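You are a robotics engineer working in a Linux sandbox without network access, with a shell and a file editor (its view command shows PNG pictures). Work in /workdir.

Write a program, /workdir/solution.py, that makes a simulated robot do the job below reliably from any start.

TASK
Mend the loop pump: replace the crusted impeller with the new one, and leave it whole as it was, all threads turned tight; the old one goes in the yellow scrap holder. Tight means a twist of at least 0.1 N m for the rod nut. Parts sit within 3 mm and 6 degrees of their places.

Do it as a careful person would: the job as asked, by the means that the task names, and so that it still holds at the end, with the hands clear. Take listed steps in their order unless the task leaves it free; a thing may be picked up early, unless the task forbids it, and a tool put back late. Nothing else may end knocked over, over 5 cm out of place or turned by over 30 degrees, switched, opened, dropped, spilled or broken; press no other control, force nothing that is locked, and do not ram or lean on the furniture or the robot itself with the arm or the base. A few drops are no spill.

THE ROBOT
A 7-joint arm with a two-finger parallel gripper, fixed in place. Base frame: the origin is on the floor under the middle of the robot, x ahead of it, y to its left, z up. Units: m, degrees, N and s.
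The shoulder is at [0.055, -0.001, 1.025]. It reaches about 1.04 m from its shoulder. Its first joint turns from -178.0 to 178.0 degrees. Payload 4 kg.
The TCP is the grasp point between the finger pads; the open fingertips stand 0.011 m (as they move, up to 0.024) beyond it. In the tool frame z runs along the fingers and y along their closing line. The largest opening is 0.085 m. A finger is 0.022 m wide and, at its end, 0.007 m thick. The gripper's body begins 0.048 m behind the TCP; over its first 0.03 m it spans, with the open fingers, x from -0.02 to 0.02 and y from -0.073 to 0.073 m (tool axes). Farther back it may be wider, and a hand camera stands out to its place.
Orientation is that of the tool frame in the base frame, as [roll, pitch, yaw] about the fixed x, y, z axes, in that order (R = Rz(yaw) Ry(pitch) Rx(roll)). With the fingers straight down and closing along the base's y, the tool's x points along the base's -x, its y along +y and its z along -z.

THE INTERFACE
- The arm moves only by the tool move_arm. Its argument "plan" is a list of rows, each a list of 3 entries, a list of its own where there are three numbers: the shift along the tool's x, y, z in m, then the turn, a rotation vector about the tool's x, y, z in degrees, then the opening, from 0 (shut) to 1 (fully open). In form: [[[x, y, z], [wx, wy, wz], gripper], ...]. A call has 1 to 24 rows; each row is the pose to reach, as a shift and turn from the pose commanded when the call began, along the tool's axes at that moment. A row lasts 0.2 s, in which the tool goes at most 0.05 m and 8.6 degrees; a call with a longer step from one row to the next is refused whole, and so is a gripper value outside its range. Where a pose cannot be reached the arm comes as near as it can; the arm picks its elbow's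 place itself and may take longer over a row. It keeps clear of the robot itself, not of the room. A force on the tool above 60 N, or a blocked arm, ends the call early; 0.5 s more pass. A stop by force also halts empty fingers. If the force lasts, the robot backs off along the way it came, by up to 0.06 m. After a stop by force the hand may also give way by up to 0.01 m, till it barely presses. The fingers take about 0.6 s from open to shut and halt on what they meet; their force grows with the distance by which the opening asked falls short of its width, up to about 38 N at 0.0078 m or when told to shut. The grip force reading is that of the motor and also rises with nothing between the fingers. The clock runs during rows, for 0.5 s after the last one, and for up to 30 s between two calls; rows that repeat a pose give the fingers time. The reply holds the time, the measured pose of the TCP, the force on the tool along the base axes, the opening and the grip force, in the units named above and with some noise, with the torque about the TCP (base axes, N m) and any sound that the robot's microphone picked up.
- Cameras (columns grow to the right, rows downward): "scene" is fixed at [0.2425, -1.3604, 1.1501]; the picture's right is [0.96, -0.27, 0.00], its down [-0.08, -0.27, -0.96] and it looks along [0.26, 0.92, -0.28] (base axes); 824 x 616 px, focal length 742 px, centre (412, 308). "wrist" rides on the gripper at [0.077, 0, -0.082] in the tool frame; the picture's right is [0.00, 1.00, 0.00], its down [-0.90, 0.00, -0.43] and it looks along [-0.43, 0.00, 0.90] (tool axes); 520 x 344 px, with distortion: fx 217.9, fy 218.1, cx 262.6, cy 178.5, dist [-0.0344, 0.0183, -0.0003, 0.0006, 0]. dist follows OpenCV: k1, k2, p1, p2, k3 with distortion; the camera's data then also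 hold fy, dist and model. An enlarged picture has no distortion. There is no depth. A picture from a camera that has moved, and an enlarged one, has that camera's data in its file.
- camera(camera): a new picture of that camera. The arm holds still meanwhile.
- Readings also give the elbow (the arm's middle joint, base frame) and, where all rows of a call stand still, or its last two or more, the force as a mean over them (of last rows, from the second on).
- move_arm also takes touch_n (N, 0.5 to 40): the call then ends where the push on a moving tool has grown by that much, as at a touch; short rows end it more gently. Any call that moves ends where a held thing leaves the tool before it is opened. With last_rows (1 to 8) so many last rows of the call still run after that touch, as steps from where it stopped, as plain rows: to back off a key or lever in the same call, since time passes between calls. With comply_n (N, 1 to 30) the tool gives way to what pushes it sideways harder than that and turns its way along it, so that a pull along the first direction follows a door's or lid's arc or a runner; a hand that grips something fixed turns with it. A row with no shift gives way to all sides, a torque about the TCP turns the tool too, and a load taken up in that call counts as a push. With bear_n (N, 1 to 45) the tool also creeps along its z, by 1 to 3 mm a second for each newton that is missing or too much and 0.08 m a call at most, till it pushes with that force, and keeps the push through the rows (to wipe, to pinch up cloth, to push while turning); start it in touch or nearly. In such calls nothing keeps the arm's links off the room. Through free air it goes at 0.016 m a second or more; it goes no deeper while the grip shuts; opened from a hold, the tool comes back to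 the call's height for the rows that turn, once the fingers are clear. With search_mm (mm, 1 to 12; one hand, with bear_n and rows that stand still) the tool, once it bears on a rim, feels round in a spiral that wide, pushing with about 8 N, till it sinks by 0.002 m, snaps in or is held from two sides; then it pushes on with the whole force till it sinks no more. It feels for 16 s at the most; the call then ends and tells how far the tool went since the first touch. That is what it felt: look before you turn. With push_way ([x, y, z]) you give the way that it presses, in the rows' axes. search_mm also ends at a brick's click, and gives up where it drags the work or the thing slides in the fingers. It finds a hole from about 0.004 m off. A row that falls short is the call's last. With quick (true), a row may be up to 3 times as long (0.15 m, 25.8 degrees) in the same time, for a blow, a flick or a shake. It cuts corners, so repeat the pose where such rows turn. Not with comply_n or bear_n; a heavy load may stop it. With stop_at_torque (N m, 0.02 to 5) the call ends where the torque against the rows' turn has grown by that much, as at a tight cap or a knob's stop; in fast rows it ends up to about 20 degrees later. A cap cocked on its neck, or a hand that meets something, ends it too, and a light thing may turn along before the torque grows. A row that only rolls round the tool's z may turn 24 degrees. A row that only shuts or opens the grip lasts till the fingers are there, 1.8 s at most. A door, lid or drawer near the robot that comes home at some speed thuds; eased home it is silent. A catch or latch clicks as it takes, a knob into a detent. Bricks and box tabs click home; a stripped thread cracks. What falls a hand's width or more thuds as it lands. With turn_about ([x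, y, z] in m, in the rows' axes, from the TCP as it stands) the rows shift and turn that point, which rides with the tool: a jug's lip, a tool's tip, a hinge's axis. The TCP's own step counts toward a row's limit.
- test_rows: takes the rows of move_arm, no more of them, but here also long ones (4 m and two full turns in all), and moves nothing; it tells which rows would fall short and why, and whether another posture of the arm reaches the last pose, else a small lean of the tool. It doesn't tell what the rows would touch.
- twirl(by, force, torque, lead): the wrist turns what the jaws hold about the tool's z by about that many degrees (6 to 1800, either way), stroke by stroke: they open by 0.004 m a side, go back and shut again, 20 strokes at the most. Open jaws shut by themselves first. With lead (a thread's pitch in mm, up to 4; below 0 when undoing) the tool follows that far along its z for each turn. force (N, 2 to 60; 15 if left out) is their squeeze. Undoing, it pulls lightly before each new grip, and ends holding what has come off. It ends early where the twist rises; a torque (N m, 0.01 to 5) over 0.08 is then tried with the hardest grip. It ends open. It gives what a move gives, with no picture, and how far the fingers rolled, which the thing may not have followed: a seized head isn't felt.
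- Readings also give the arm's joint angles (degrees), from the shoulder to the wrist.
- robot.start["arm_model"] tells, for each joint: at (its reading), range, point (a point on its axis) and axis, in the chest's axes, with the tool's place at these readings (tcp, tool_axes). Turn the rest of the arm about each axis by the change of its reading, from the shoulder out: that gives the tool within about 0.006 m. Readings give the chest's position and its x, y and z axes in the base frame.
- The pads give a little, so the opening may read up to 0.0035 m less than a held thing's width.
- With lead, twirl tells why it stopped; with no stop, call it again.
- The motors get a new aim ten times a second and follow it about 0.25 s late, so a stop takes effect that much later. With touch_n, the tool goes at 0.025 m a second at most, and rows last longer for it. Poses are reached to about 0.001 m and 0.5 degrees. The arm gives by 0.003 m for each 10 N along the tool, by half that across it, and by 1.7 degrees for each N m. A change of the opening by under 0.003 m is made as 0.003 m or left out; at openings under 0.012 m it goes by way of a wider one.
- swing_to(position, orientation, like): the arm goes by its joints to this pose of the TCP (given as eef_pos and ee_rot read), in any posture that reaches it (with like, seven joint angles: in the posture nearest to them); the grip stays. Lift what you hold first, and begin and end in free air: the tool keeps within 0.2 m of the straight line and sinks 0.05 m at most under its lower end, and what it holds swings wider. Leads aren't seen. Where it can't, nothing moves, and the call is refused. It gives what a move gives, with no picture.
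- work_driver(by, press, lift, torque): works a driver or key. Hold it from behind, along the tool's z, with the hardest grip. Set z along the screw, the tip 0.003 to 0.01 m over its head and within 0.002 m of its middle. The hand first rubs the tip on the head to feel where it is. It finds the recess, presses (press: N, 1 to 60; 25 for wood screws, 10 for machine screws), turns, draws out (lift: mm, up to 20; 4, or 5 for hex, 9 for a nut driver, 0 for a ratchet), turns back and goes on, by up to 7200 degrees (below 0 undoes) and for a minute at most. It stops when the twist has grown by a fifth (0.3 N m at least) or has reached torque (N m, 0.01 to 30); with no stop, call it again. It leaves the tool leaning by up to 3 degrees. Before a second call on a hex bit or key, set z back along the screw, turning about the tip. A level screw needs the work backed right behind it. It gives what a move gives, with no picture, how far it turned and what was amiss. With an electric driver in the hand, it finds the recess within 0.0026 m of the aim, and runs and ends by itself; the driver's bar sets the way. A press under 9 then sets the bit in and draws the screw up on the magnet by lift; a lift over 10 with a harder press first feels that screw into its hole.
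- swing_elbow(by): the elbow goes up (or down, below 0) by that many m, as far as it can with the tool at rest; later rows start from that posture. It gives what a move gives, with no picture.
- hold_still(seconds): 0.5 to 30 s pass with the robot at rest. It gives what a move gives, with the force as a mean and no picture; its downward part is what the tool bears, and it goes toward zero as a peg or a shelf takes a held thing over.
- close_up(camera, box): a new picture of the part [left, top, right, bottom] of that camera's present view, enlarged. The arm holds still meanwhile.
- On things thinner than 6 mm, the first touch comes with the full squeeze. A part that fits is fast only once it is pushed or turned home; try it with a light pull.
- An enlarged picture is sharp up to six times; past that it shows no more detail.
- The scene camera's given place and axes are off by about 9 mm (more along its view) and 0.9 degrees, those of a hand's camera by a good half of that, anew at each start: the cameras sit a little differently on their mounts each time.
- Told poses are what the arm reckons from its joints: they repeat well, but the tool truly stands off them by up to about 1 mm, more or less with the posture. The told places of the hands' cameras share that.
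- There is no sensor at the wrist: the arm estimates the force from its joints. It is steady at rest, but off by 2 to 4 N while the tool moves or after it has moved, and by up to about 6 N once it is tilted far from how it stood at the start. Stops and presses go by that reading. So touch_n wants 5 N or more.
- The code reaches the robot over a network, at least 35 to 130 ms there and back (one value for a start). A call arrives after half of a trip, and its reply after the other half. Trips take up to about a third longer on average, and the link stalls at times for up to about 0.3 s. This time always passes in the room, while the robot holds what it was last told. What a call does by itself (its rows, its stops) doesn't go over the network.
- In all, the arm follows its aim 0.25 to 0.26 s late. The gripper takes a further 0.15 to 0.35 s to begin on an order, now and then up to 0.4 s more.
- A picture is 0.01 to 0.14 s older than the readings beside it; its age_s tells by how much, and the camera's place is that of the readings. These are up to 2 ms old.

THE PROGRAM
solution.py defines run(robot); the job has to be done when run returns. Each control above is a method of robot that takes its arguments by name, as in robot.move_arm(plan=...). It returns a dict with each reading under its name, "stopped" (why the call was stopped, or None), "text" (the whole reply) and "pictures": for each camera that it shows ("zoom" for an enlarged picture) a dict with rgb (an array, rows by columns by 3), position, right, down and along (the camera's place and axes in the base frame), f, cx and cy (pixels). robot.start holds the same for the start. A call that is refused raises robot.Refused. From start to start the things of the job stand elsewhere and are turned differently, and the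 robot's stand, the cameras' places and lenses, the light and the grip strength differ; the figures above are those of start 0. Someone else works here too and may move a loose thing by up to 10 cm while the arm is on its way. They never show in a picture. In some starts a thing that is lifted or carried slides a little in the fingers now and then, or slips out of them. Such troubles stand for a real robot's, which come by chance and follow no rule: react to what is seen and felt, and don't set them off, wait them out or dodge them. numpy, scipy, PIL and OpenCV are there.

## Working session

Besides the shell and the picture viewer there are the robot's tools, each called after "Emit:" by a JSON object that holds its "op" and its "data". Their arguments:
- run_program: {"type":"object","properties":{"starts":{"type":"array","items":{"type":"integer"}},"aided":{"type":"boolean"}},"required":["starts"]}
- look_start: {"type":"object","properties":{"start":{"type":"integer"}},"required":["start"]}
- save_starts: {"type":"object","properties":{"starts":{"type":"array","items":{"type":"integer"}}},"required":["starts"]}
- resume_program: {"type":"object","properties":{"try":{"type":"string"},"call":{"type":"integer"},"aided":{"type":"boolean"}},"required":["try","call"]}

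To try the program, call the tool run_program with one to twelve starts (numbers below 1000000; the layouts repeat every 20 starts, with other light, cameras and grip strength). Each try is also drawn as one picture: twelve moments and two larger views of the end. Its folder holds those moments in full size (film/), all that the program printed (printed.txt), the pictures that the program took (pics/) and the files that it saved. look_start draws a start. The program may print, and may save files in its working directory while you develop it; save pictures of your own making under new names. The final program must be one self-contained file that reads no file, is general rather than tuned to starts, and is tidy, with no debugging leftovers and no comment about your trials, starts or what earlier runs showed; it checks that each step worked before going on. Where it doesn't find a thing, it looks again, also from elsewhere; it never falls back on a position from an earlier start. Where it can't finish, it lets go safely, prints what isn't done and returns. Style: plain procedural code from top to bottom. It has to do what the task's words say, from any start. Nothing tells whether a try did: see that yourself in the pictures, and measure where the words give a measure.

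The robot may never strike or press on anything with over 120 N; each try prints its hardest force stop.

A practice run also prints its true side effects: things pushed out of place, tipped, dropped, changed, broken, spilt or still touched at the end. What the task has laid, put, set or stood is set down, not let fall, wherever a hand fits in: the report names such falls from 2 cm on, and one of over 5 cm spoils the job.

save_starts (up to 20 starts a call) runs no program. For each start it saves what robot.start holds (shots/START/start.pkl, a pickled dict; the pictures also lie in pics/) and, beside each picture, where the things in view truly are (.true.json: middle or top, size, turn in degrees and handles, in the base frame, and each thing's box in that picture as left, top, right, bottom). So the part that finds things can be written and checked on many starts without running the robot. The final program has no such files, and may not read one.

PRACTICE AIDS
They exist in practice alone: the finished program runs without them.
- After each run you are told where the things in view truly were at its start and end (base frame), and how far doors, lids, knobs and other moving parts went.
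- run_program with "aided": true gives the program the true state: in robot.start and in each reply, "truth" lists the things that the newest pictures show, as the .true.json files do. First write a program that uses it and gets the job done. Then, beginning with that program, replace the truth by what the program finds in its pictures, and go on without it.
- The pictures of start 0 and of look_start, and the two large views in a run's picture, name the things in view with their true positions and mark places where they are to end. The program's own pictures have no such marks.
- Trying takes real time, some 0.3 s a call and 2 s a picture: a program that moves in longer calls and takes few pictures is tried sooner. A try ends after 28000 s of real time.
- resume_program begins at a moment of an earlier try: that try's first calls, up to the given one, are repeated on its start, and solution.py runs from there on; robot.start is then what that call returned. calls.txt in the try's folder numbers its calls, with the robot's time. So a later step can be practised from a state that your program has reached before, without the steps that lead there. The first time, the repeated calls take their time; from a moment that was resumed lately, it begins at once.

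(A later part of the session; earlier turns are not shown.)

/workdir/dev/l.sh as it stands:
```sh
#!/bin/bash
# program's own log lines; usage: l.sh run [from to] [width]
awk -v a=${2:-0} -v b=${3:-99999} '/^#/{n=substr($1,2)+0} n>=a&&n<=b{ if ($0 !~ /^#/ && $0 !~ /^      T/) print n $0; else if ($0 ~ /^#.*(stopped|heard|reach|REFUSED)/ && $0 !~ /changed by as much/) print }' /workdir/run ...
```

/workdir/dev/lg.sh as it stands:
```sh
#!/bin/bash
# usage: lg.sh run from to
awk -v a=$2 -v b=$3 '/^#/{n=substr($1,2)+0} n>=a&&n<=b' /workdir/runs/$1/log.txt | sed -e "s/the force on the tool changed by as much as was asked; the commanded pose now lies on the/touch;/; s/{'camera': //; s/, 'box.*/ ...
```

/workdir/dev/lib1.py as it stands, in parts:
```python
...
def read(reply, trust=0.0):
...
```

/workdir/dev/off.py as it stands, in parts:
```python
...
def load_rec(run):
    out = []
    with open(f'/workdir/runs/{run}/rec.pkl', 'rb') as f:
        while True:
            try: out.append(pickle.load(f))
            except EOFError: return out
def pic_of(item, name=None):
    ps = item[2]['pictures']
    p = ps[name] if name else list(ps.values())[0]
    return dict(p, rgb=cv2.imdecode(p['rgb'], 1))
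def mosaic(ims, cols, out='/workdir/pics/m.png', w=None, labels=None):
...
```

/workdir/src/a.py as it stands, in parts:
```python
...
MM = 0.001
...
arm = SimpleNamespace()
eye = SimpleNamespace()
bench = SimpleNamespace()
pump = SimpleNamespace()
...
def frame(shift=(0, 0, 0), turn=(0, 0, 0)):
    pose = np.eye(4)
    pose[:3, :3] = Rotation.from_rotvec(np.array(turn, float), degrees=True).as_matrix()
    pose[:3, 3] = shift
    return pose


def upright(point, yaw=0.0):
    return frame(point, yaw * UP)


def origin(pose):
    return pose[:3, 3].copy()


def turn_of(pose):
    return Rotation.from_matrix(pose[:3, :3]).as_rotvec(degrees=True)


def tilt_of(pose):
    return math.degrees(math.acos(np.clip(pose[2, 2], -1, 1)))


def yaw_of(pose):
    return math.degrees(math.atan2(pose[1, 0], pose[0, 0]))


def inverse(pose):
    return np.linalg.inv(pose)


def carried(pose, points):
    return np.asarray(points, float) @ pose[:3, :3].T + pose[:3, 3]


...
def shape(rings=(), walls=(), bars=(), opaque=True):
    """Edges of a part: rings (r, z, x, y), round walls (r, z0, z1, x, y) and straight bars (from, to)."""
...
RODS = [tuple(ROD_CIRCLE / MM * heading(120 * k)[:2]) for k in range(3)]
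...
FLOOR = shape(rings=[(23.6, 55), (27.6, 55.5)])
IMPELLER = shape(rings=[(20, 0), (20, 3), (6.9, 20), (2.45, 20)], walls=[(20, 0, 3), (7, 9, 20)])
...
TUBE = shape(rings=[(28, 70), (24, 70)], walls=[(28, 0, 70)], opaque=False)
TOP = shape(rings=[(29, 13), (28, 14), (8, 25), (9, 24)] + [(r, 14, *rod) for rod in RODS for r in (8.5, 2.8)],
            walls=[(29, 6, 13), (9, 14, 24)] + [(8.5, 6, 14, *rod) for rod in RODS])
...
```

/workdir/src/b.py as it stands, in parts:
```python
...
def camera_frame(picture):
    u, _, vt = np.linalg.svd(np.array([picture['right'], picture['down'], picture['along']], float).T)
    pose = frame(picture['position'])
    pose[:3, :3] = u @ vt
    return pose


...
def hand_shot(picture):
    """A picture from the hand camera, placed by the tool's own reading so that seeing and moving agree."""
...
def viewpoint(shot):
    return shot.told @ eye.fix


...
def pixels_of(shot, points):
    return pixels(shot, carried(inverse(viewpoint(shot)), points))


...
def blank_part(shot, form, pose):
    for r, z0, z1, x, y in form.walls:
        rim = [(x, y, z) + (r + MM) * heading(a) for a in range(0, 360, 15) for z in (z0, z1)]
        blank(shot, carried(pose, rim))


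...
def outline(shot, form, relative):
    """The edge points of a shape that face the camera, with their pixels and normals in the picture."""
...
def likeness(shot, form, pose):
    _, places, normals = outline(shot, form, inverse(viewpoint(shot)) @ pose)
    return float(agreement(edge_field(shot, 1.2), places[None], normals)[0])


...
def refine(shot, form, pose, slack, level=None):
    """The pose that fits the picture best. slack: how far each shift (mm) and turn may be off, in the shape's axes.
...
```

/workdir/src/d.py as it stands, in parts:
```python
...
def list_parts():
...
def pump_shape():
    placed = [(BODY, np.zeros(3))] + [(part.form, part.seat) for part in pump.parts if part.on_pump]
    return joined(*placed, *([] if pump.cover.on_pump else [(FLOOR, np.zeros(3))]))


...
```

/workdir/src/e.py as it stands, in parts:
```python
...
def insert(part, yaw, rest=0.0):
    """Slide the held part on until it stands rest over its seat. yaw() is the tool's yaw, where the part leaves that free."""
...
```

View /workdir/runs/013_start0/film.png

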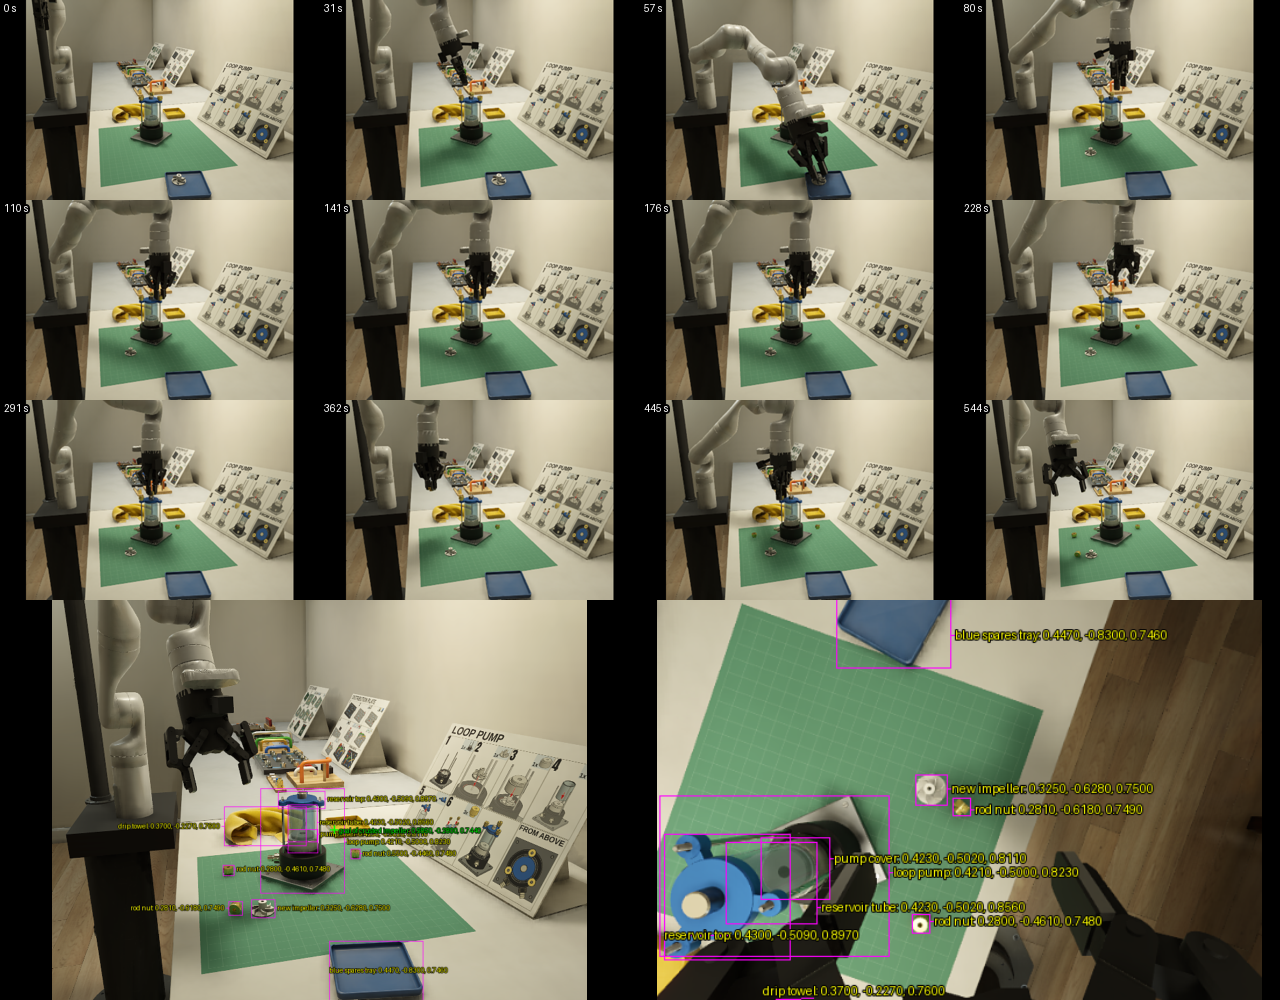

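```bash
cd /workdir; cat dev/ov.py dev/off.py; bash dev/lg.sh 013_start4 445 453 220
```

```text
import sys; sys.path.insert(0, '/workdir/dev')
from off import *
import time
for _f in ('a', 'b'): exec(open(f'/workdir/src/{_f}.py').read())
def begin_off(rec):
    s = rec[0][2]
    tool = frame(s['eef_pos']); tool[:3,:3] = Rotation.from_euler('xyz', s['ee_rot'], degrees=True).as_matrix()
    eye.mount = inverse(tool) @ camera_frame(s['pictures']['wrist']); eye.fix = np.eye(4)
def shot_at(rec, n):
    k = max(i for i in range(n) if isinstance(rec[i][2], dict) and 'finger_gap' in rec[i][2]); r = rec[k][2]
    arm.tool = frame(r['eef_pos']); arm.gap = r['finger_gap']
    return hand_shot(pic_of(rec[n]))
def truth_at(rec, n):
    T = {}
    for t in rec[n][2].get('truth', []): T.setdefault(t['name'], []).append(t)
    return T
def overlay(s, items, k=2, crop=None):
    im = s.rgb.copy(); im[s.free == 0] = im[s.free == 0]*0.6 + np.array([60, 0, 60])
    im = cv2.resize(im, None, fx=k, fy=k, interpolation=cv2.INTER_CUBIC)
    for form, pose in items:
        for u in outline(s, form, inverse(viewpoint(s)) @ pose)[1]:
            if abs(u).max() < 3000: cv2.circle(im, tuple(np.round(((u + 0.5)*k - 0.5)*8).astype(int)), 7, (255, 0, 0), -1, cv2.LINE_AA, 3)
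    if crop:
        c = ((pixels_of(s, carried(items[0][1], items[0][0].points)).mean(0))*k).astype(int)
        x = int(np.clip(c[0] - crop//2, 0, im.shape[1] - crop)); y = int(np.clip(c[1] - crop//2, 0, im.shape[0] - crop))
        im = im[y:y+crop, x:x+crop]
    return im
def show(p): return np.round(origin(p)*1e3, 2), round(yaw_of(p), 1), np.round(p[:2, 2]*57.3, 1)
import pickle, cv2, numpy as np
def load_rec(run):
    out = []
    with open(f'/workdir/runs/{run}/rec.pkl', 'rb') as f:
        while True:
            try: out.append(pickle.load(f))
            except EOFError: return out
def pic_of(item, name=None):
    ps = item[2]['pictures']
    p = ps[name] if name else list(ps.values())[0]
    return dict(p, rgb=cv2.imdecode(p['rgb'], 1))
def mosaic(ims, cols, out='/workdir/pics/m.png', w=None, labels=None):
    ims = [cv2.cvtColor(i, cv2.COLOR_GRAY2RGB) if i.ndim == 2 else i for i in ims]
    if w: ims = [cv2.resize(i, (w, int(i.shape[0]*w/i.shape[1])), interpolation=cv2.INTER_AREA if w < i.shape[1] else cv2.INTER_CUBIC) for i in ims]
    H = max(i.shape[0] for i in ims); W = max(i.shape[1] for i in ims)
    M = np.zeros((H*((len(ims)+cols-1)//cols), W*cols, 3), np.uint8)
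    for k, i in enumerate(ims):
        y, x = H*(k//cols), W*(k%cols)
        M[y:y+i.shape[0], x:x+i.shape[1]] = np.clip(i, 0, 255)
        if labels: cv2.putText(M, str(labels[k]), (x+3, y+13), 0, 0.42, (255,0,255), 1)
    cv2.imwrite(out, M[..., ::-1])
if __name__ == '__main__':
    import sys
    rec = load_rec(sys.argv[1]); ns = [int(a) for a in sys.argv[4:]]
    mosaic([pic_of(rec[n])['rgb'] for n in ns], int(sys.argv[2]), w=int(sys.argv[3]), labels=ns)
#445 close_up 'wrist'
      T reservoir top [0.351, -0.388, 0.767] yaw -106.0 tilt 0 [0.755, 0.78]
  in hand reservoir top was [-0.03  0.   40.26] firm [-0.32 -0.04 40.26] 0.68 loose [-0.32 -0.06 40.34] [-0.1  0.1] 0.68
#446 t752.4 0.34 -0.385 0.9671 | 179.8 0.0 -75.9 F -0.3 -0.9 -1.9 Mz -0.13 g 0.018 32.8 j7 -23.6  
#447 t754.0 0.4987 -0.4255 0.9736 | 179.7 0.3 -35.7 F 0.2 -2.4 -1.8 Mz 0.02 g 0.018 32.6 j7 4.2  
#448 hold_ t755.1 0.4985 -0.4252 0.9739 | 179.8 0.1 -35.8 F 0.0 -2.0 -1.3 Mz 0.01 g 0.018 32.7 j7 4.0 {'seconds': 0.5} 
#449 close_up 'wrist'
      T reservoir top [0.508, -0.421, 0.947] yaw -66.0 tilt 0 [0.934, 0.959]
  pump (array([ 498.39, -425.27,  739.84]), 25.2, 0.0) 0.64
#450 close_up 'wrist'
  in hand reservoir top was [-0.32 -0.04 40.26] firm [-0.3  -0.01 40.26] 0.66 loose [-0.17 -0.06 40.21] [-0.3  0.2] 0.66
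#451 t758.1 0.4988 -0.4255 0.9519 | 179.8 0.1 -35.0 F -0.5 -1.9 -1.6 Mz -0.04 g 0.018 32.4 j7 4.6  
    off [-0.02 -0.13 26.8 ] -0.1
#452 t760.7 0.4986 -0.4247 0.939 | 179.9 0.3 -35.0 F -2.1 -0.7 -0.5 Mz -0.1 g 0.018 32.9 j7 4.5 {'touch_n': 5} ["stopped in row 10: touch; row's line, as far along as the tool got"]
  inserted reservoir top True 13.9 [-2.1 -0.7 -0.5] [0.13 0.84]
#453 t761.9 0.4991 -0.4257 0.944 | 179.8 0.0 -34.9 F -0.6 -1.7 -1.5 Mz -0.14 g 0.018 32.7 j7 4.6  
```

```bash
cd /workdir; cat > dev/ov.py <<'EOF'
import sys; sys.path.insert(0, '/workdir/dev')
from off import *
import time, re
def log(*a): pass
for _f in 'abcd': exec(open(f'/workdir/src/{_f}.py').read())
def show(p): return np.round(origin(p)*1e3, 2), round(yaw_of(p), 1), np.round(p[:2, 2]*57.3, 1)
np.set_printoptions(suppress=True)
def begin_off(rec, run=None):
    s = rec[0][2]
    tool = frame(s['eef_pos']); tool[:3,:3] = Rotation.from_euler('xyz', s['ee_rot'], degrees=True).as_matrix()
    picture = s['pictures']['wrist']
    eye.mount = inverse(tool) @ camera_frame(picture); eye.fix = np.eye(4)
    eye.f, eye.centre, eye.size = picture['f'], np.array([picture['cx'], picture['cy']]), np.array([520, 344])
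    list_parts(); bench.z = 0.74; arm.held = None
    if run:
        line = [l for l in open(f'/workdir/runs/{run}/log.txt') if 'calibrated' in l][0]
        v = [float(x) for x in re.findall(r'-?\d+\.\d*', line)]
        eye.fix = frame(np.array(v[:3])*MM, v[5:8]); pump.pose = upright(np.array(v[8:11])*MM, v[11]); bench.z = pump.pose[2, 3]
def opened(run):
    rec = load_rec(run); begin_off(rec, run); return rec
def shot_at(rec, n):
    k = max(i for i in range(n) if isinstance(rec[i][2], dict) and 'finger_gap' in rec[i][2]); r = rec[k][2]
    arm.tool = frame(r['eef_pos']); arm.gap = r['finger_gap']
    return hand_shot(pic_of(rec[n]))
def truth_at(rec, n):
    T = {}
    for t in rec[n][2].get('truth', []): T.setdefault(t['name'], []).append(t)
    return T
def overlay(s, items, k=2, crop=None):
    im = s.rgb.copy(); im[s.free == 0] = im[s.free == 0]*0.6 + np.array([60, 0, 60])
    im = cv2.resize(im, None, fx=k, fy=k, interpolation=cv2.INTER_CUBIC)
    for form, pose in items:
        for u in outline(s, form, inverse(viewpoint(s)) @ pose)[1]:
            if abs(u).max() < 3000: cv2.circle(im, tuple(np.round(((u + 0.5)*k - 0.5)*8).astype(int)), 7, (255, 0, 0), -1, cv2.LINE_AA, 3)
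    if crop:
        c = ((pixels_of(s, carried(items[0][1], items[0][0].points)).mean(0))*k).astype(int)
        x = int(np.clip(c[0] - crop//2, 0, im.shape[1] - crop)); y = int(np.clip(c[1] - crop//2, 0, im.shape[0] - crop))
        im = im[y:y+crop, x:x+crop]
    return im
EOF
cat > dev/t8.py <<'EOF'
exec(open('/workdir/dev/ov.py').read())
rec = opened('013_start4')
for p in (pump.old, pump.top, *pump.nuts): p.on_pump = False
pump.new.on_pump = True
s = shot_at(rec, 449)
grip = frame(np.array([-0.3, 0, 40.26])*MM) @ frame(turn=(180, 0, 0)) @ frame(turn=(0,0,60))
blank_part(s, TOP, s.tool @ grip)
rec0 = load_rec('013_start0')
ims = [overlay(s, [(pump_shape(), pump.pose)], 1), pic_of(rec0[278])['rgb']]
print(ims[0].shape, ims[1].shape)
mosaic(ims, 2, w=760)
EOF
python dev/t8.py
```

```text
(347, 520, 3) (347, 520, 3)
```

View /workdir/pics/m.png

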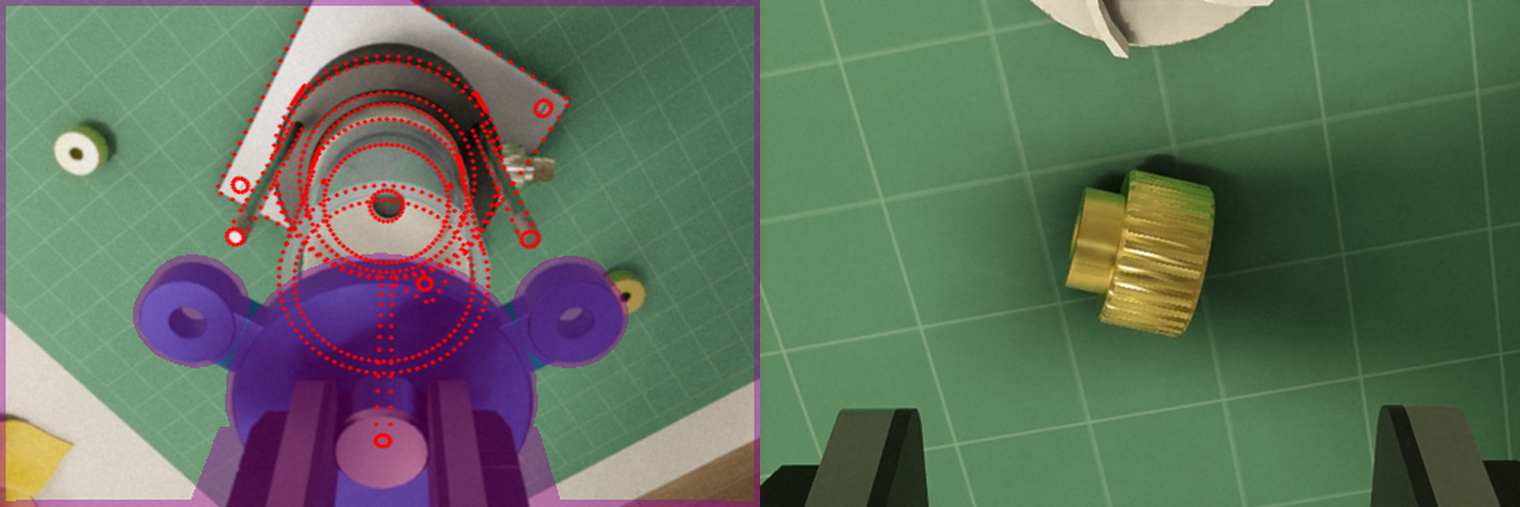

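```bash
cd /workdir; bash dev/lg.sh 013_start0 258 266 250 | grep "^#"; echo; grep -n "left the tool" runs/*/log.txt | cut -c1-330; echo; bash dev/lg.sh 013_start4 349 356 200; grep -c SLID runs/013*/log.txt
```

```text
#258 t480.5 0.3843 -0.5114 0.9303 | -179.9 0.0 142.3 F -0.1 -1.3 1.3 Mz -0.16 g 0.0316 0.1 j7 -139.5  
#259 t481.7 0.3844 -0.5113 0.9303 | -179.9 0.0 142.3 F 0.0 -1.3 1.4 Mz -0.15 g 0.0183 37.8 j7 -139.5  
#260 t487.4 0.3844 -0.5112 0.9309 | 179.9 0.1 102.2 F 0.3 -0.8 1.4 Mz -0.14 g 0.0183 37.9 j7 138.0  
#261 t488.2 0.3842 -0.5112 0.9327 | 179.9 0.1 102.3 F 0.3 -1.1 -0.4 Mz -0.18 g 0.0183 38.0 j7 138.1  
#262 t489.6 0.3842 -0.5113 0.9479 | 179.9 0.1 102.3 F -0.8 0.0 -0.3 Mz -0.17 g 0.0183 37.8 j7 138.8  
#263 t490.4 0.384 -0.5113 0.9569 | 179.9 0.1 102.2 F -0.8 1.0 -0.8 Mz -0.19 g 0.0183 38.3 j7 139.2  
#264 t493.5 0.3442 -0.5208 0.9578 | -179.8 -0.2 -3.8 F -0.3 -1.4 0.3 Mz -0.21 g 0.0 30.8 j7 45.4  ['heard: thud', 'stopped in row 14: the held thing left the tool; the commanded pose is now the measured one']
#265 t494.9 0.3443 -0.5206 0.9576 | -179.7 -0.2 -3.7 F 0.0 -1.3 0.8 Mz -0.03 g 0.0308 0.1 j7 45.5  
#266 t496.0 0.3444 -0.5206 0.988 | -179.8 -0.2 -3.7 F -0.3 -0.2 -0.1 Mz -0.17 g 0.0308 0.0 j7 46.4  

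runs/007_start1/log.txt:146:#106 move_ t352.2 0.3944 -0.5785 0.9616 | -179.9 0.0 -67.8 F -0.8 0.0 1.0 Mz 0.16 g 0.0 16.4 j7 2.5  ['stopped in row 6: the held thing left the tool; the commanded pose is now the measured one']
runs/007_start1/log.txt:181:#129 move_ t375.0 0.4579 -0.5674 0.9914 | -179.7 -2.3 -68.3 F -0.9 0.6 1.6 Mz 0.1 g 0.0 14.6 j7 -11.4  ['out of reach, approached as far as the arm can: row 3 (row 3: joint 4 at its end (1 is at the shoulder); short by 0.012 m and 0.0 degrees)', 'stops so far: 1, the hardest at 96 N', 'stopped in row 
runs/007_start1/log.txt:226:#152 move_ t398.4 0.48 -0.5454 0.9408 | -179.8 0.4 -67.9 F -0.5 0.8 1.8 Mz 0.08 g 0.0 14.8 j7 -9.0  ['stops so far: 2, the hardest at 96 N', 'stopped in row 4: the held thing left the tool; the commanded pose is now the measured one']
runs/007_start7/log.txt:52:#34 move_ t122.3 0.3241 -0.3785 0.9557 | -179.8 0.1 -39.1 F -2.8 0.4 1.7 Mz 0.2 g 0.0 26.3 j7 9.8  ['heard: thud', 'stopped in row 5: the held thing left the tool; the commanded pose is now the measured one']
runs/007_start7/log.txt:256:#175 move_ t422.9 0.5858 -0.0764 0.9617 | 179.9 -0.3 12.2 F -3.0 -1.6 -0.4 Mz 0.19 g 0.0 27.0 j7 20.5  ['stops so far: 3, the hardest at 86 N', 'stopped in row 14: the held thing left the tool; the commanded pose is now the measured one']
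runs/013_start0/log.txt:373:#264 move_ t493.5 0.3442 -0.5208 0.9578 | -179.8 -0.2 -3.8 F -0.3 -1.4 0.3 Mz -0.21 g 0.0 30.8 j7 45.4  ['heard: thud', 'stopped in row 14: the held thing left the tool; the commanded pose is now the measured one']

#349 t619.8 0.414 -0.5473 0.8287 | -179.9 0.1 -61.4 F -0.7 -2.0 1.0 Mz -0.14 g 0.0396 0.0 j7 -10.1  
#350 hold_ t620.9 0.4135 -0.5471 0.8282 | -179.9 0.1 -61.4 F -0.8 -1.7 0.3 Mz -0.12 g 0.0392 0.0 j7 -10.1 {'seconds': 0.5} 
#351 close_up 'wrist'
  part new impeller (-61.508924764484064, 0) (array([ 415.61, -550.54,  739.84]), 0.2, 0.0) 0.83
#352 t622.1 0.4144 -0.5468 0.7852 | -179.9 0.1 -61.4 F -0.3 -1.6 -0.1 Mz -0.06 g 0.0275 0.0 j7 -10.4  
#353 t623.4 0.4139 -0.5471 0.7728 | -179.9 0.1 -61.4 F -1.0 -2.0 0.5 Mz -0.03 g 0.0273 0.0 j7 -10.4 {'touch_n': 6} 
#354 t624.8 0.4139 -0.5473 0.7729 | -179.9 0.1 -61.4 F -1.0 -1.9 0.5 Mz -0.03 g 0.0 23.3 j7 -10.4  
  LOST new impeller False
#355 t626.2 0.4139 -0.5473 0.7729 | -179.9 0.1 -61.4 F -1.0 -1.9 0.5 Mz -0.02 g 0.0268 0.1 j7 -10.4  
#356 t627.4 0.4135 -0.5466 0.8033 | -179.9 0.1 -61.4 F -2.0 -0.8 -1.7 Mz -0.12 g 0.0268 0.0 j7 -10.1  
runs/013_start0/log.txt:0
runs/013_start4/log.txt:2
runs/013_start5/log.txt:0
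runs/013_start6/log.txt:3
```

```bash
cd /workdir; cat > dev/t8.py <<'EOF'
exec(open('/workdir/dev/ov.py').read())
PINS = shape(rings=[(2, 166, *rod) for rod in RODS], walls=[(2, 110, 166, *rod) for rod in RODS])
ims=[]
for run, ns in (('013_start4', (268, 288, 308, 329, 377, 408, 429, 449, 457, 465, 473)), ('013_start6', (266, 286, 306, 327, 359, 390, 411, 431, 439, 447, 455))):
    rec = opened(run)
    print(run, show(pump.pose))
    for i, n in enumerate(ns):
        s = shot_at(rec, n)
        if i >= 7:
            blank_part(s, TOP, s.tool @ frame(np.array([-0.3, 0, 40.26])*MM) @ frame(turn=(180, 0, 0)) @ frame(turn=(0,0,60)))
        p = refine(s, PINS, pump.pose, np.array([1., 1, 0, 0, 0, 1.5]))
        print(n, show(inverse(pump.pose) @ p)[:2], round(likeness(s, PINS, p), 2))
        if i in (3, 7):
            for k in range(3):
                u = pixels_of(s, carried(p, np.array([*RODS[k], 160])*MM))
                if s.free[int(np.clip(u[1],0,340)), int(np.clip(u[0],0,519))]:
                    im = overlay(s, [(PINS, p)], 5); x, y = (u*5).astype(int)
                    ims.append(im[max(y-110,0):y+110, max(x-110,0):x+110])
mosaic(ims, 5)
EOF
python dev/t8.py
```

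```text
013_start4 (array([ 497.84, -424.18,  739.84]), 23.8, array([0., 0.]))
268 (array([ 0.26, -0.06,  0.  ]), 0.1) 0.24
288 (array([-0.6 , -0.22,  0.  ]), 0.4) 0.55
308 (array([-0.36, -0.05,  0.  ]), 0.2) 0.66
329 (array([-0.12, -0.31,  0.  ]), -0.0) 0.63
377 (array([-0.4 , -0.54,  0.  ]), -0.1) 0.44
408 (array([-0.38, -0.29,  0.  ]), -0.5) 0.33
429 (array([ 0.02, -0.46,  0.  ]), 0.7) 0.61
449 (array([-0.54, -0.3 ,  0.  ]), -0.1) 0.62
457 (array([-0.4 , -0.39,  0.  ]), 0.0) 0.63
465 (array([-0.64, -0.32,  0.  ]), -0.0) 0.62
473 (array([ 0.03, -0.38,  0.  ]), 0.3) 0.62
013_start6 (array([ 382.02, -348.31,  740.05]), 73.3, array([0., 0.]))
266 (array([0.84, 0.14, 0.  ]), -0.1) 0.19
286 (array([-0.48, -0.1 ,  0.  ]), -0.2) 0.57
306 (array([0.29, 0.2 , 0.  ]), 0.1) 0.65
327 (array([ 0.61, -0.02,  0.  ]), -0.1) 0.68
359 (array([-0.56, -0.2 ,  0.  ]), -0.5) 0.41
390 (array([-0.68, -0.04,  0.  ]), -0.3) 0.48
411 (array([-0.78,  0.08,  0.  ]), -0.1) 0.6
431 (array([-0.64, -0.03,  0.  ]), 0.0) 0.63
439 (array([-0.37, -0.15,  0.  ]), 0.3) 0.68
447 (array([-0.68, -0.05,  0.  ]), -0.1) 0.65
455 (array([-0.6 , -0.47,  0.  ]), -0.0) 0.67
```

View /workdir/pics/m.png

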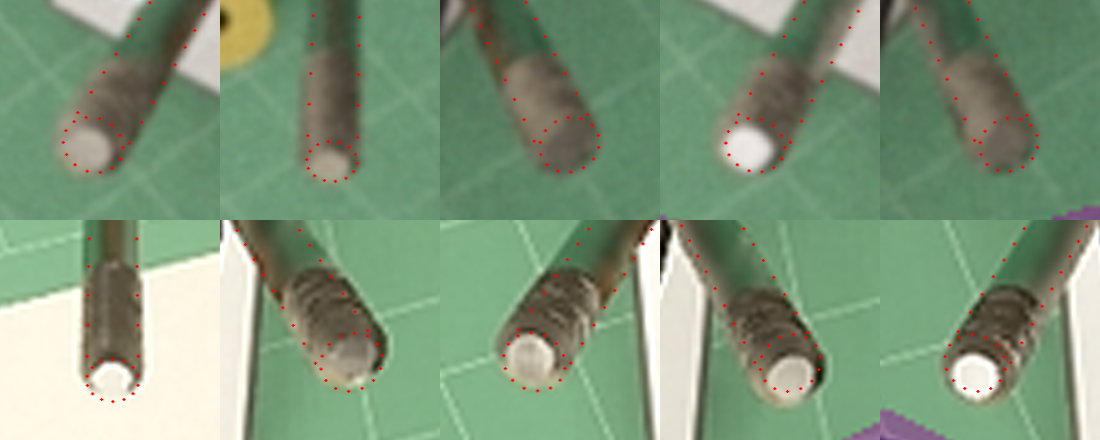

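```bash
cd /workdir; cat > dev/t8.py <<'EOF'
exec(open('/workdir/dev/ov.py').read())
S = []
for run, ns in (('013_start4', (288, 308, 329, 377, 408, 429, 449, 457, 465, 473)), ('013_start6', (286, 306, 327, 359, 390, 411, 431, 439, 447, 455))):
    rec = opened(run)
    for i, n in enumerate(ns):
        s = shot_at(rec, n)
        if i >= 6:
            blank_part(s, TOP, s.tool @ frame(np.array([-0.3, 0, 40.26])*MM) @ frame(turn=(180, 0, 0)) @ frame(turn=(0,0,60)))
        S.append((s, eye.fix, pump.pose, n))
def trial(r, rt, zt, z0, out=False):
    PINS = shape(rings=[(rt, zt, *rod) for rod in RODS], walls=[(r, z0, zt - 0.7, *rod) for rod in RODS])
    L, E = [], []
    for s, eye.fix, pose, n in S:
        p = refine(s, PINS, pose, np.array([1., 1, 0, 0, 0, 1.5]))
        L.append(likeness(s, PINS, p)); e = inverse(pose) @ p; E.append([*(origin(e)[:2]*1e3), yaw_of(e)])
        if out: print(n, np.round(E[-1], 2), round(L[-1], 2))
    print(r, rt, zt, z0, round(np.mean(L), 3), np.std(E, 0).round(2), np.mean(E, 0).round(2))
for r in (2.2, 2.35, 2.5, 2.65): trial(r, 1.7, 166, 146)
for rt in (1.5, 1.9): trial(2.45, rt, 166, 146)
for zt in (165, 165.5, 166.5, 167): trial(2.45, 1.7, zt, 146)
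trial(2.45, 1.7, 166, 110)
trial(2.45, 1.7, 166, 146, True)
EOF
python dev/t8.py
```

```text
2.2 1.7 166 146 0.594 [0.35 0.19 0.31] [-0.12 -0.11  0.01]
2.35 1.7 166 146 0.613 [0.24 0.17 0.24] [-0.02 -0.05 -0.03]
2.5 1.7 166 146 0.62 [0.23 0.16 0.2 ] [ 0.01 -0.03  0.01]
2.65 1.7 166 146 0.623 [0.3  0.19 0.16] [ 0.06  0.05 -0.01]
2.45 1.5 166 146 0.619 [0.22 0.16 0.13] [ 0.02 -0.04  0.07]
2.45 1.9 166 146 0.605 [0.21 0.15 0.43] [-0.   -0.07 -0.07]
2.45 1.7 165 146 0.552 [0.28 0.17 0.69] [-0.03 -0.02  0.2 ]
2.45 1.7 165.5 146 0.59 [0.25 0.17 0.39] [ 0.01 -0.04  0.18]
2.45 1.7 166.5 146 0.637 [0.2  0.15 0.16] [-0.01 -0.05 -0.05]
2.45 1.7 167 146 0.643 [0.17 0.13 0.13] [-0.01 -0.08 -0.09]
2.45 1.7 166 110 0.619 [0.28 0.2  0.12] [-0.01  0.02 -0.02]
288 [-0.43 -0.18 -0.18] 0.62
308 [-0.02  0.29 -0.11] 0.65
329 [-0.04  0.03 -0.19] 0.67
377 [-0.14 -0.1  -0.24] 0.42
408 [-0.32  0.05 -0.46] 0.39
429 [-0.14 -0.02  0.13] 0.49
449 [-0.26  0.07 -0.22] 0.6
457 [-0.18  0.05  0.04] 0.63
465 [-0.31  0.07  0.02] 0.63
473 [-0.12  0.2   0.37] 0.57
286 [ 0.21  0.02 -0.05] 0.71
306 [ 0.29 -0.27  0.07] 0.69
327 [ 0.22 -0.18  0.16] 0.66
359 [ 0.23 -0.3   0.42] 0.44
390 [ 0.08 -0.12 -0.06] 0.43
411 [0.   0.12 0.04] 0.74
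431 [ 0.29 -0.01 -0.1 ] 0.76
439 [ 0.34 -0.05  0.09] 0.76
447 [ 0.19 -0.05  0.08] 0.74
455 [ 0.11 -0.36  0.21] 0.79
2.45 1.7 166 146 0.62 [0.23 0.16 0.2 ] [ 0.   -0.04  0.  ]
```

```bash
cd /workdir; sed -i '/^for r in/,$d' dev/t8.py; cat >> dev/t8.py <<'EOF'
for zt in (167, 167.5, 168, 169): trial(2.45, 1.7, zt, 146)
for rt in (1.5, 1.9, 2.1): trial(2.45, rt, 167, 146)
trial(2.5, 1.7, 167, 130)
# shaft
rec = opened('013_start4'); s = shot_at(rec, 377)
rec6 = load_rec('013_start6')
for p in pump.parts: p.on_pump = False
a = overlay(s, [(FLOOR, pump.pose)], 4, 440)
rec6 = opened('013_start6'); s = shot_at(rec6, 359)
b = overlay(s, [(FLOOR, pump.pose)], 4, 440)
mosaic([a, b, pic_of(rec6[360])['rgb']], 3)
EOF
python dev/t8.py; bash dev/l.sh 013_start6 355 375 250; bash dev/l.sh 013_start6 296 300 250;  bash dev/l.sh 013_start6 404 412 250
```

```text
2.45 1.7 167 146 0.643 [0.17 0.13 0.13] [-0.01 -0.08 -0.09]
2.45 1.7 167.5 146 0.632 [0.14 0.14 0.1 ] [-0.02 -0.12 -0.13]
2.45 1.7 168 146 0.609 [0.13 0.15 0.2 ] [-0.02 -0.13 -0.21]
2.45 1.7 169 146 0.51 [0.14 0.15 0.79] [-0.04 -0.14 -0.5 ]
2.45 1.5 167 146 0.641 [0.14 0.13 0.12] [-0.04 -0.09 -0.09]
2.45 1.9 167 146 0.634 [0.17 0.14 0.28] [-0.01 -0.08 -0.09]
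2.45 2.1 167 146 0.608 [0.16 0.15 0.62] [-0.02 -0.08  0.05]
2.5 1.7 167 130 0.643 [0.18 0.14 0.12] [ 0.   -0.06 -0.1 ]
355 in hand new impeller was [3.82 0. 35.05] firm [3.67 0.03 35.05] 0.76 loose [3.66 0.04 35.2 ] [-0.9 -0.6] 0.77
359 pump ([382.31, -348.43, 740.05]), 73.3, 0.0) 0.8
360 in hand new impeller was [3.67 0.03 35.05] firm [3.66 -0.05 35.05] 0.69 loose [3.1 0.21 36.16] [-1. -1.1] 0.74
360 SLID
363 off [0.21 0.24 17.75] -124.5
364 inserted new impeller True 11.85 [0.3 0.4 -1.4] [0.13 -0.27]
369 pump ([382.3 , -348.38, 740.05]), 73.3, 0.0) 0.8
370 in hand new impeller was [3.1 0.21 36.16] firm [3.11 0.18 36.17] 0.73 loose [3.12 0.14 36.34] [-0.5 0.2] 0.72
373 off [0.5 0.28 18.04] -124.7
374 inserted new impeller True -1.05 [-1.5 -1.1 -1.5] [0.52 -0.33]
298 in hand reservoir tube was [1.16 -0.33 70.06] firm [1.14 -0.35 70.06] 0.68 loose [0.84 -1.07 70.89] [-0.1 0.7] 0.74
298 SLID
300 down True -0.7424
407 in hand reservoir tube was [1.99 0. 69.96] firm [2.02 0.01 69.96] 0.67 loose [0.75 -0.11 71.15] [0.5 0.1] 0.73
407 SLID
411 pump ([381.9 , -348.9 , 740.05]), 73.4, 0.0) 0.85
412 in hand reservoir tube was [0.75 -0.11 71.15] firm [0.72 -0.08 71.15] 0.76 loose [2.17 -0.08 70.56] [-0.8 -0. ] 0.75
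```

View /workdir/pics/m.png

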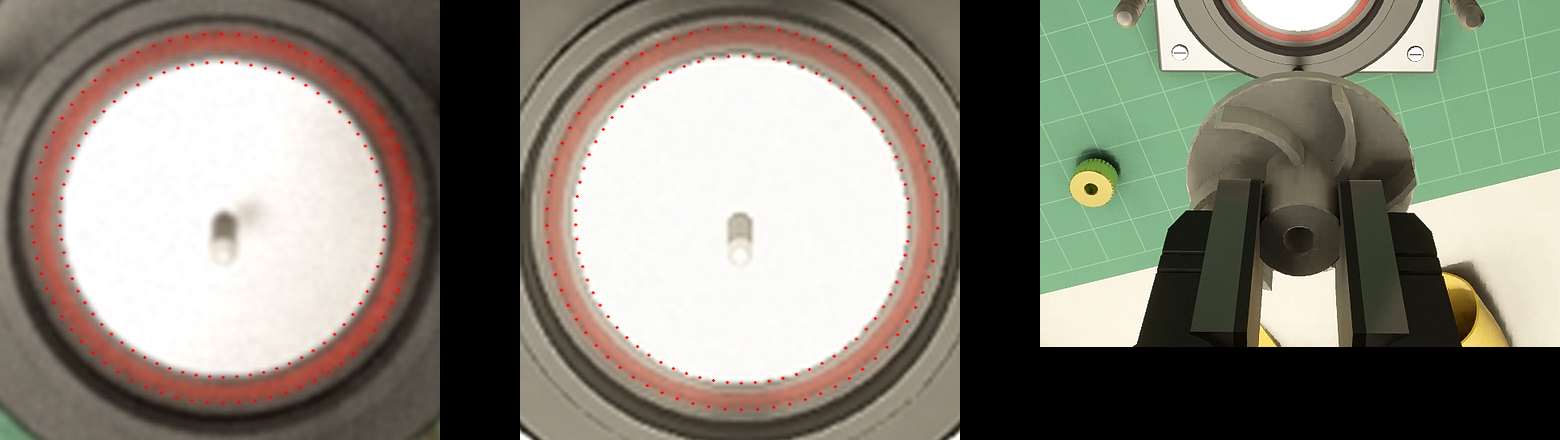

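```bash
cd /workdir; cat > dev/t9.py <<'EOF'
exec(open('/workdir/dev/ov.py').read())
def hand_views(name):
    out = []
    for run in ('013_start4', '013_start6', '013_start0', '013_start5'):
        rec = opened(run); n = 0; first = None
        for l in open(f'/workdir/runs/{run}/log.txt'):
            if l.startswith('#'): n = int(l.split()[0][1:])
            if l.startswith('  in hand ' + name):
                v = [float(x) for x in re.findall(r'-?\d+\.\d*', l)]
                if v[1] == 0.0: first = v[:3]
                s = shot_at(rec, n)
                if tilt_of(frame(turn=(180,0,0)) @ s.tool) < 2 and abs(first[0]) < 5 and first[0] > -1:
                    out.append((s, eye.fix, s.tool @ frame(np.array(first)*MM) @ frame(turn=(180, 0, 0)), run, n))
    return out
def trial(V, form, label):
    L, E, Z = [], [], []
    for s, eye.fix, pose, *_ in V:
        p = refine(s, form, pose, np.array([3., 3, 0, 0, 0, 0])); q = refine(s, form, p, np.array([3., 3, 2, 2, 2, 0]))
        L.append((likeness(s, form, p), likeness(s, form, q))); E.append(origin(inverse(pose) @ p)*1e3); e = inverse(p) @ q; Z.append([*(origin(e)*1e3), *turn_of(e)[:2]])
    print(label, np.mean(L, 0).round(3), 'firm', np.mean(E, 0).round(2)[:2], np.std(E, 0).round(2)[:2], 'loose', np.mean(Z, 0).round(2), np.std(Z, 0).round(2))
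if __name__ == '__main__':
    V = hand_views('new imp'); print(len(V))
    for r, t, h in ((20, 3, 20), (20, 2, 20), (20, 2.5, 20), (19.8, 3, 20), (19.8, 2, 20), (20, 3, 19.5), (20, 3, 20.5), (19.6, 2.5, 20)):
        trial(V, shape(rings=[(r, 0), (r, t), (6.9, h), (2.45, h)], walls=[(r, 0, t), (7, 9, h)]), (r, t, h))
    ims = []
    for s, eye.fix, pose, *_ in V[::3][:2]: ims.append(overlay(s, [(IMPELLER, refine(s, IMPELLER, pose, np.array([3., 3, 0, 0, 0, 0])))], 2, 520))
    V = hand_views('reservoir tube'); print(len(V))
    for r, ri, h in ((28, 24, 70), (28, 24, 69), (28, 24, 71), (27.7, 24, 70), (28, 24.5, 70), (28, 25, 70), (28, 23.5, 70), (27.5, 24.5, 70)):
        trial(V, shape(rings=[(r, h), (ri, h)], walls=[(r, 0, h)], opaque=False), (r, ri, h))
    for s, eye.fix, pose, *_ in V[3:4]: ims.append(overlay(s, [(TUBE, refine(s, TUBE, pose, np.array([3., 3, 0, 0, 0, 0])))], 2, 690)[::1])
    mosaic(ims, 3)
EOF
python dev/t9.py
```

```text
6
(20, 3, 20) [0.708 0.72 ] firm [ 0.01 -0.06] [0.18 0.06] loose [-0.19 -0.06 -0.39 -0.13 -0.41] [0.27 0.1  0.55 0.5  0.67]
(20, 2, 20) [0.705 0.714] firm [-0.11 -0.04] [0.2  0.07] loose [-0.08 -0.06 -0.34 -0.13 -0.53] [0.25 0.07 0.64 0.4  0.53]
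(20, 2.5, 20) [0.706 0.713] firm [-0.06 -0.05] [0.2  0.07] loose [-0.08 -0.05 -0.23 -0.13 -0.18] [0.19 0.07 0.49 0.45 0.71]
(19.8, 3, 20) [0.706 0.715] firm [ 0.13 -0.13] [0.21 0.12] loose [ 0.2  -0.01  0.19 -0.11 -0.59] [0.27 0.1  0.81 0.27 0.99]
(19.8, 2, 20) [0.7   0.701] firm [ 0.09 -0.12] [0.21 0.12] loose [ 0.19 -0.03  0.22 -0.29 -0.54] [0.25 0.06 0.63 0.15 0.71]
(20, 3, 19.5) [0.7   0.715] firm [-0.15 -0.06] [0.21 0.05] loose [ 0.21 -0.02  0.06  0.03 -1.19] [0.05 0.03 0.13 0.36 0.59]
(20, 3, 20.5) [0.676 0.704] firm [ 0.   -0.07] [0.18 0.07] loose [-0.33 -0.03 -0.57 -0.07  0.46] [0.31 0.07 0.87 0.45 1.09]
(19.6, 2.5, 20) [0.686 0.7  ] firm [ 0.32 -0.11] [0.2  0.05] loose [ 0.46 -0.08  0.68 -0.39 -0.64] [0.14 0.08 0.27 0.41 0.81]
8
(28, 24, 70) [0.672 0.706] firm [0.17 0.07] [0.23 0.07] loose [-0.76  0.   -0.58  0.06  0.26] [0.52 0.58 0.25 0.53 0.36]
(28, 24, 69) [0.702 0.706] firm [-0.62 -0.04] [0.26 0.08] loose [-0.06  0.2   0.32  0.19  0.23] [0.47 0.42 0.2  0.4  0.41]
(28, 24, 71) [0.528 0.7  ] firm [0.57 0.12] [0.2 0.2] loose [-1.22 -0.   -1.47  0.12  0.28] [0.54 0.64 0.28 0.45 0.28]
(27.7, 24, 70) [0.696 0.658] firm [0.31 0.03] [0.23 0.19] loose [-0.07  0.06  0.19  0.09  0.1 ] [0.36 0.55 0.48 0.46 0.28]
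(28, 24.5, 70) [0.627 0.645] firm [-0.16  0.06] [0.21 0.14] loose [-0.45  0.08 -0.23  0.12  0.2 ] [0.36 0.32 0.2  0.35 0.22]
(28, 25, 70) [0.603 0.636] firm [-0.14  0.06] [0.22 0.11] loose [-0.39  0.07 -0.32  0.15  0.05] [0.37 0.34 0.24 0.37 0.23]
(28, 23.5, 70) [0.646 0.645] firm [-0.02  0.03] [0.25 0.09] loose [-0.14  0.07 -0.14  0.11 -0.02] [0.31 0.24 0.24 0.26 0.06]
(27.5, 24.5, 70) [0.578 0.657] firm [-0.37 -0.06] [0.14 0.25] loose [0.91 0.25 0.94 0.26 0.1 ] [0.47 0.36 0.22 0.47 0.24]
```

View /workdir/pics/m.png

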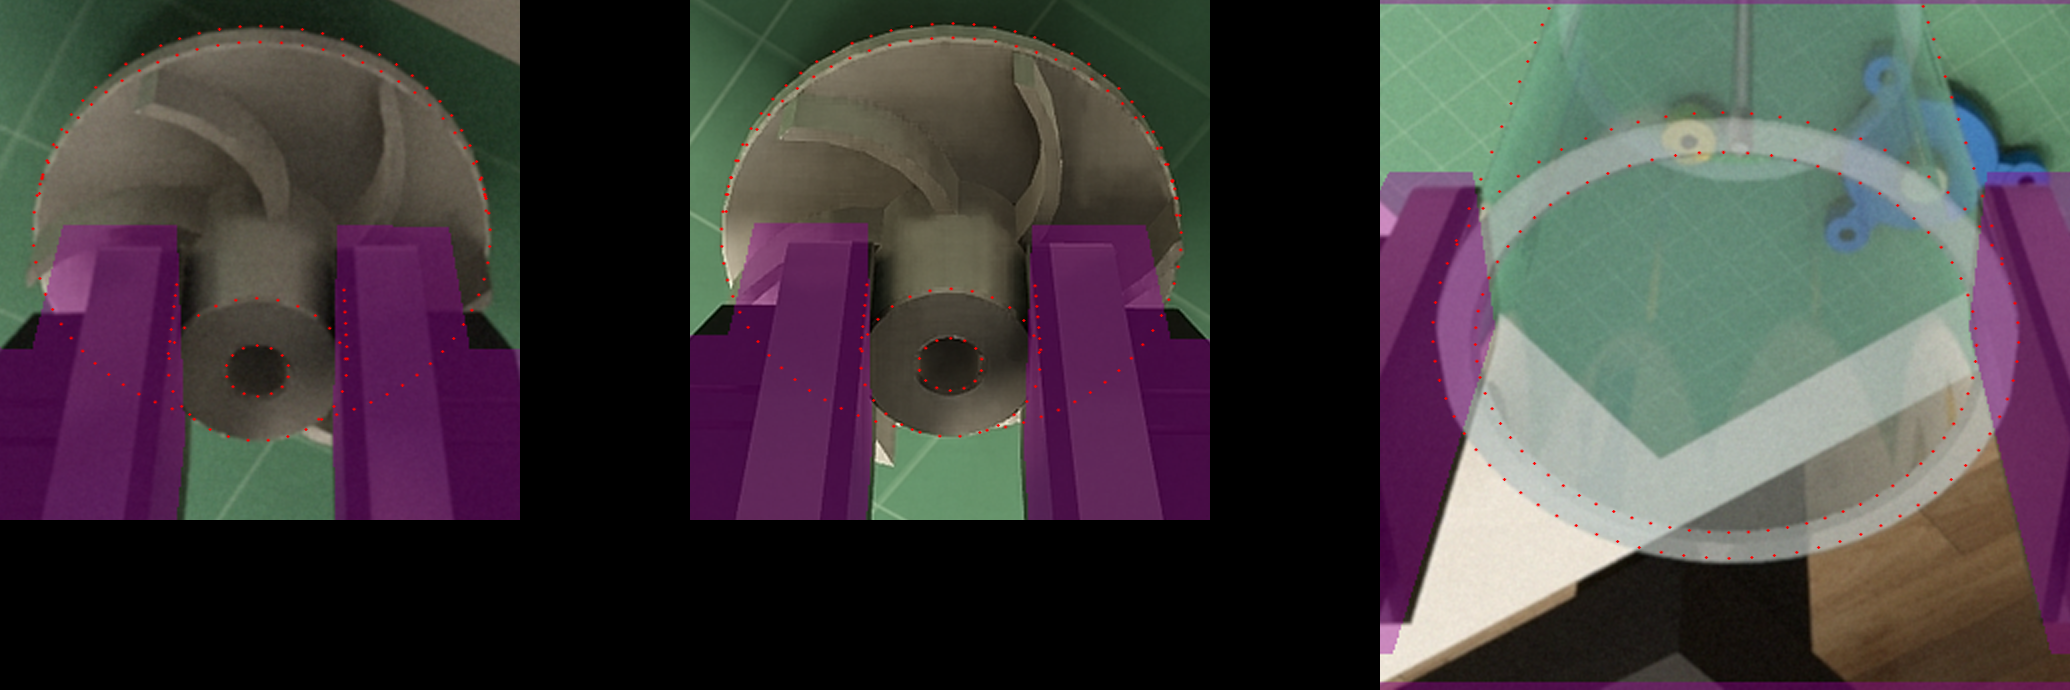

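```bash
cd /workdir; bash dev/l.sh 013_start5 30 300 130 | grep -v " view\|in hand" | awk '{print}' | head -70; grep -n "T loop" runs/013_start5/log.txt | cut -c1-90 | head -20
```

```text
30 calibrated ([0.54, -1.35, 7.36]), -0.1, 0.3) [0.27 -0.01 -0.15] ([506.81, -503.27, 740.59]), 35.9, 0.0)
30 [(-0.04, -0.02), (-0.07, -0.07), (0.11, 0.1), (-0.09, -0.1), (-0.03, 0.0), (0.14, 0.06), (-0.06, -0.04), (0.03, 0.02)]
30 bench [0.58 -0.465 0.741] [0.254 0.861] 411 181
30 holder [0.7322 -0.182 0.7446]
34 part new impeller (-56.3124, 25) ([530.88, -696.82, 744.59]), 0.0, 0.0) 0.92
47 down True -0.3099
53 pump ([506.71, -503.3 , 740.59]), 35.9, 0.0) 0.77
61STEP remove rod nut
66 pump ([497.91, -473.83, 740.59]), 36.2, 0.0) 0.2
69 seek pump ([506.67, -480.89, 740.59]), 52.3, 0.0) 0.76
72 pump ([506.63, -481.1 , 740.59]), 52.3, 0.0) 0.78
76 nut [531.25 -449.53 899.59] 0.8 rise 0.0 seen -0.3 moved [0.16 -0.08]
83 nut [531.19 -449.57 900.3 ] 0.77 rise 0.71 seen 0.24 moved [-0.06 -0.04]
90 nut [531.26 -449.46 901.01] 0.77 rise 1.42 seen 0.97 moved [0.07 0.11]
97 nut [531.43 -449.38 901.72] 0.77 rise 2.13 seen 1.86 moved [0.17 0.08]
104 nut [531.27 -449.35 902.43] 0.79 rise 2.84 seen 2.47 moved [-0.16 0.02]
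111 nut [531.26 -449.37 903.14] 0.77 rise 3.56 seen 3.02 moved [-0.01 -0.02]
115 pull 0.0
120 nut [531.35 -449.28 903.85] 0.75 rise 4.27 seen 3.73 moved [0.09 0.1 ]
124 pull 1.6
132 down True 0.1119
134STEP remove rod nut
139 pump ([506.84, -480.72, 740.59]), 52.3, 0.0) 0.74
143 nut [467.17 -475.44 899.59] 0.8 rise 0.0 seen -0.38 moved [-0.04 -0.11]
150 nut [467.4 -475.58 900.3 ] 0.81 rise 0.71 seen 0.54 moved [0.23 -0.13]
157 nut [467.03 -475.38 901.01] 0.82 rise 1.42 seen 1.09 moved [-0.36 0.19]
164 nut [467.21 -475.31 901.72] 0.83 rise 2.13 seen 1.86 moved [0.17 0.07]
171 nut [467.01 -475.34 902.43] 0.82 rise 2.84 seen 2.63 moved [-0.2 -0.03]
178 nut [467.27 -475.55 903.14] 0.83 rise 3.56 seen 3.34 moved [0.26 -0.21]
182 pull 0.0
187 nut [467. -475.37 903.85] 0.83 rise 4.27 seen 4.07 moved [-0.27 0.18]
191 pull 0.5
196 nut [467.21 -475.18 904.57] 0.82 rise 4.98 seen 4.68 moved [0.21 0.19]
200 pull 2.1
208 down True 0.5116
210STEP remove rod nut
215 pump ([506.4 , -481.19, 740.59]), 52.1, 0.0) 0.78
219 nut [521.71 -518.01 899.59] 0.76 rise 0.0 seen -0.3 moved [0.25 0.24]
226 nut [521.74 -517.87 900.3 ] 0.79 rise 0.71 seen 0.19 moved [0.03 0.13]
233 nut [521.69 -518.16 901.01] 0.8 rise 1.42 seen 1.12 moved [-0.05 -0.29]
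240 nut [521.65 -518.13 901.72] 0.81 rise 2.13 seen 1.76 moved [-0.04 0.03]
247 nut [521.51 -518.21 902.43] 0.82 rise 2.84 seen 2.51 moved [-0.13 -0.08]
254 nut [521.58 -518.36 903.14] 0.8 rise 3.56 seen 3.16 moved [0.07 -0.16]
258 pull 0.0
263 nut [521.63 -518.48 903.85] 0.8 rise 4.27 seen 4.08 moved [0.04 -0.11]
267 pull 1.8
276 down True 0.2125
278STEP remove reservoir top
283 pump ([506.33, -481.52, 740.59]), 52.5, 0.0) 0.76
290Traceback (most recent call last):
290 File "solution.py", line 1266, in run
290 try: _run(Rec(robot, *REPLAY))
290 ~~~~^^^^^^^^^^^^^^^^^^^^^
290 File "solution.py", line 1190, in run
290 persist(remove, part)
290 ~~~~~~~^^^^^^^^^^^^^^
290 File "solution.py", line 1141, in persist
290 return step(part)
290 File "solution.py", line 1170, in remove
290 park()
290 ~~~~^^
290 File "solution.py", line 950, in park
290 set_down(choose_spot(arm.held))
290 ~~~~~~~~~~~^^^^^^^^^^
290 File "solution.py", line 775, in choose_spot
290 raise Stuck(f'there is no room on the mat for the {part.name}')
290<run_path>.Stuck: there is no room on the mat for the reservoir top
290
4:      T loop pump [0.504, -0.505, 0.823] yaw -54.0 tilt 0 [0.74, 0.906]
105:      T loop pump [0.505, -0.484, 0.823] yaw -38.0 tilt 0 [0.74, 0.906]
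```

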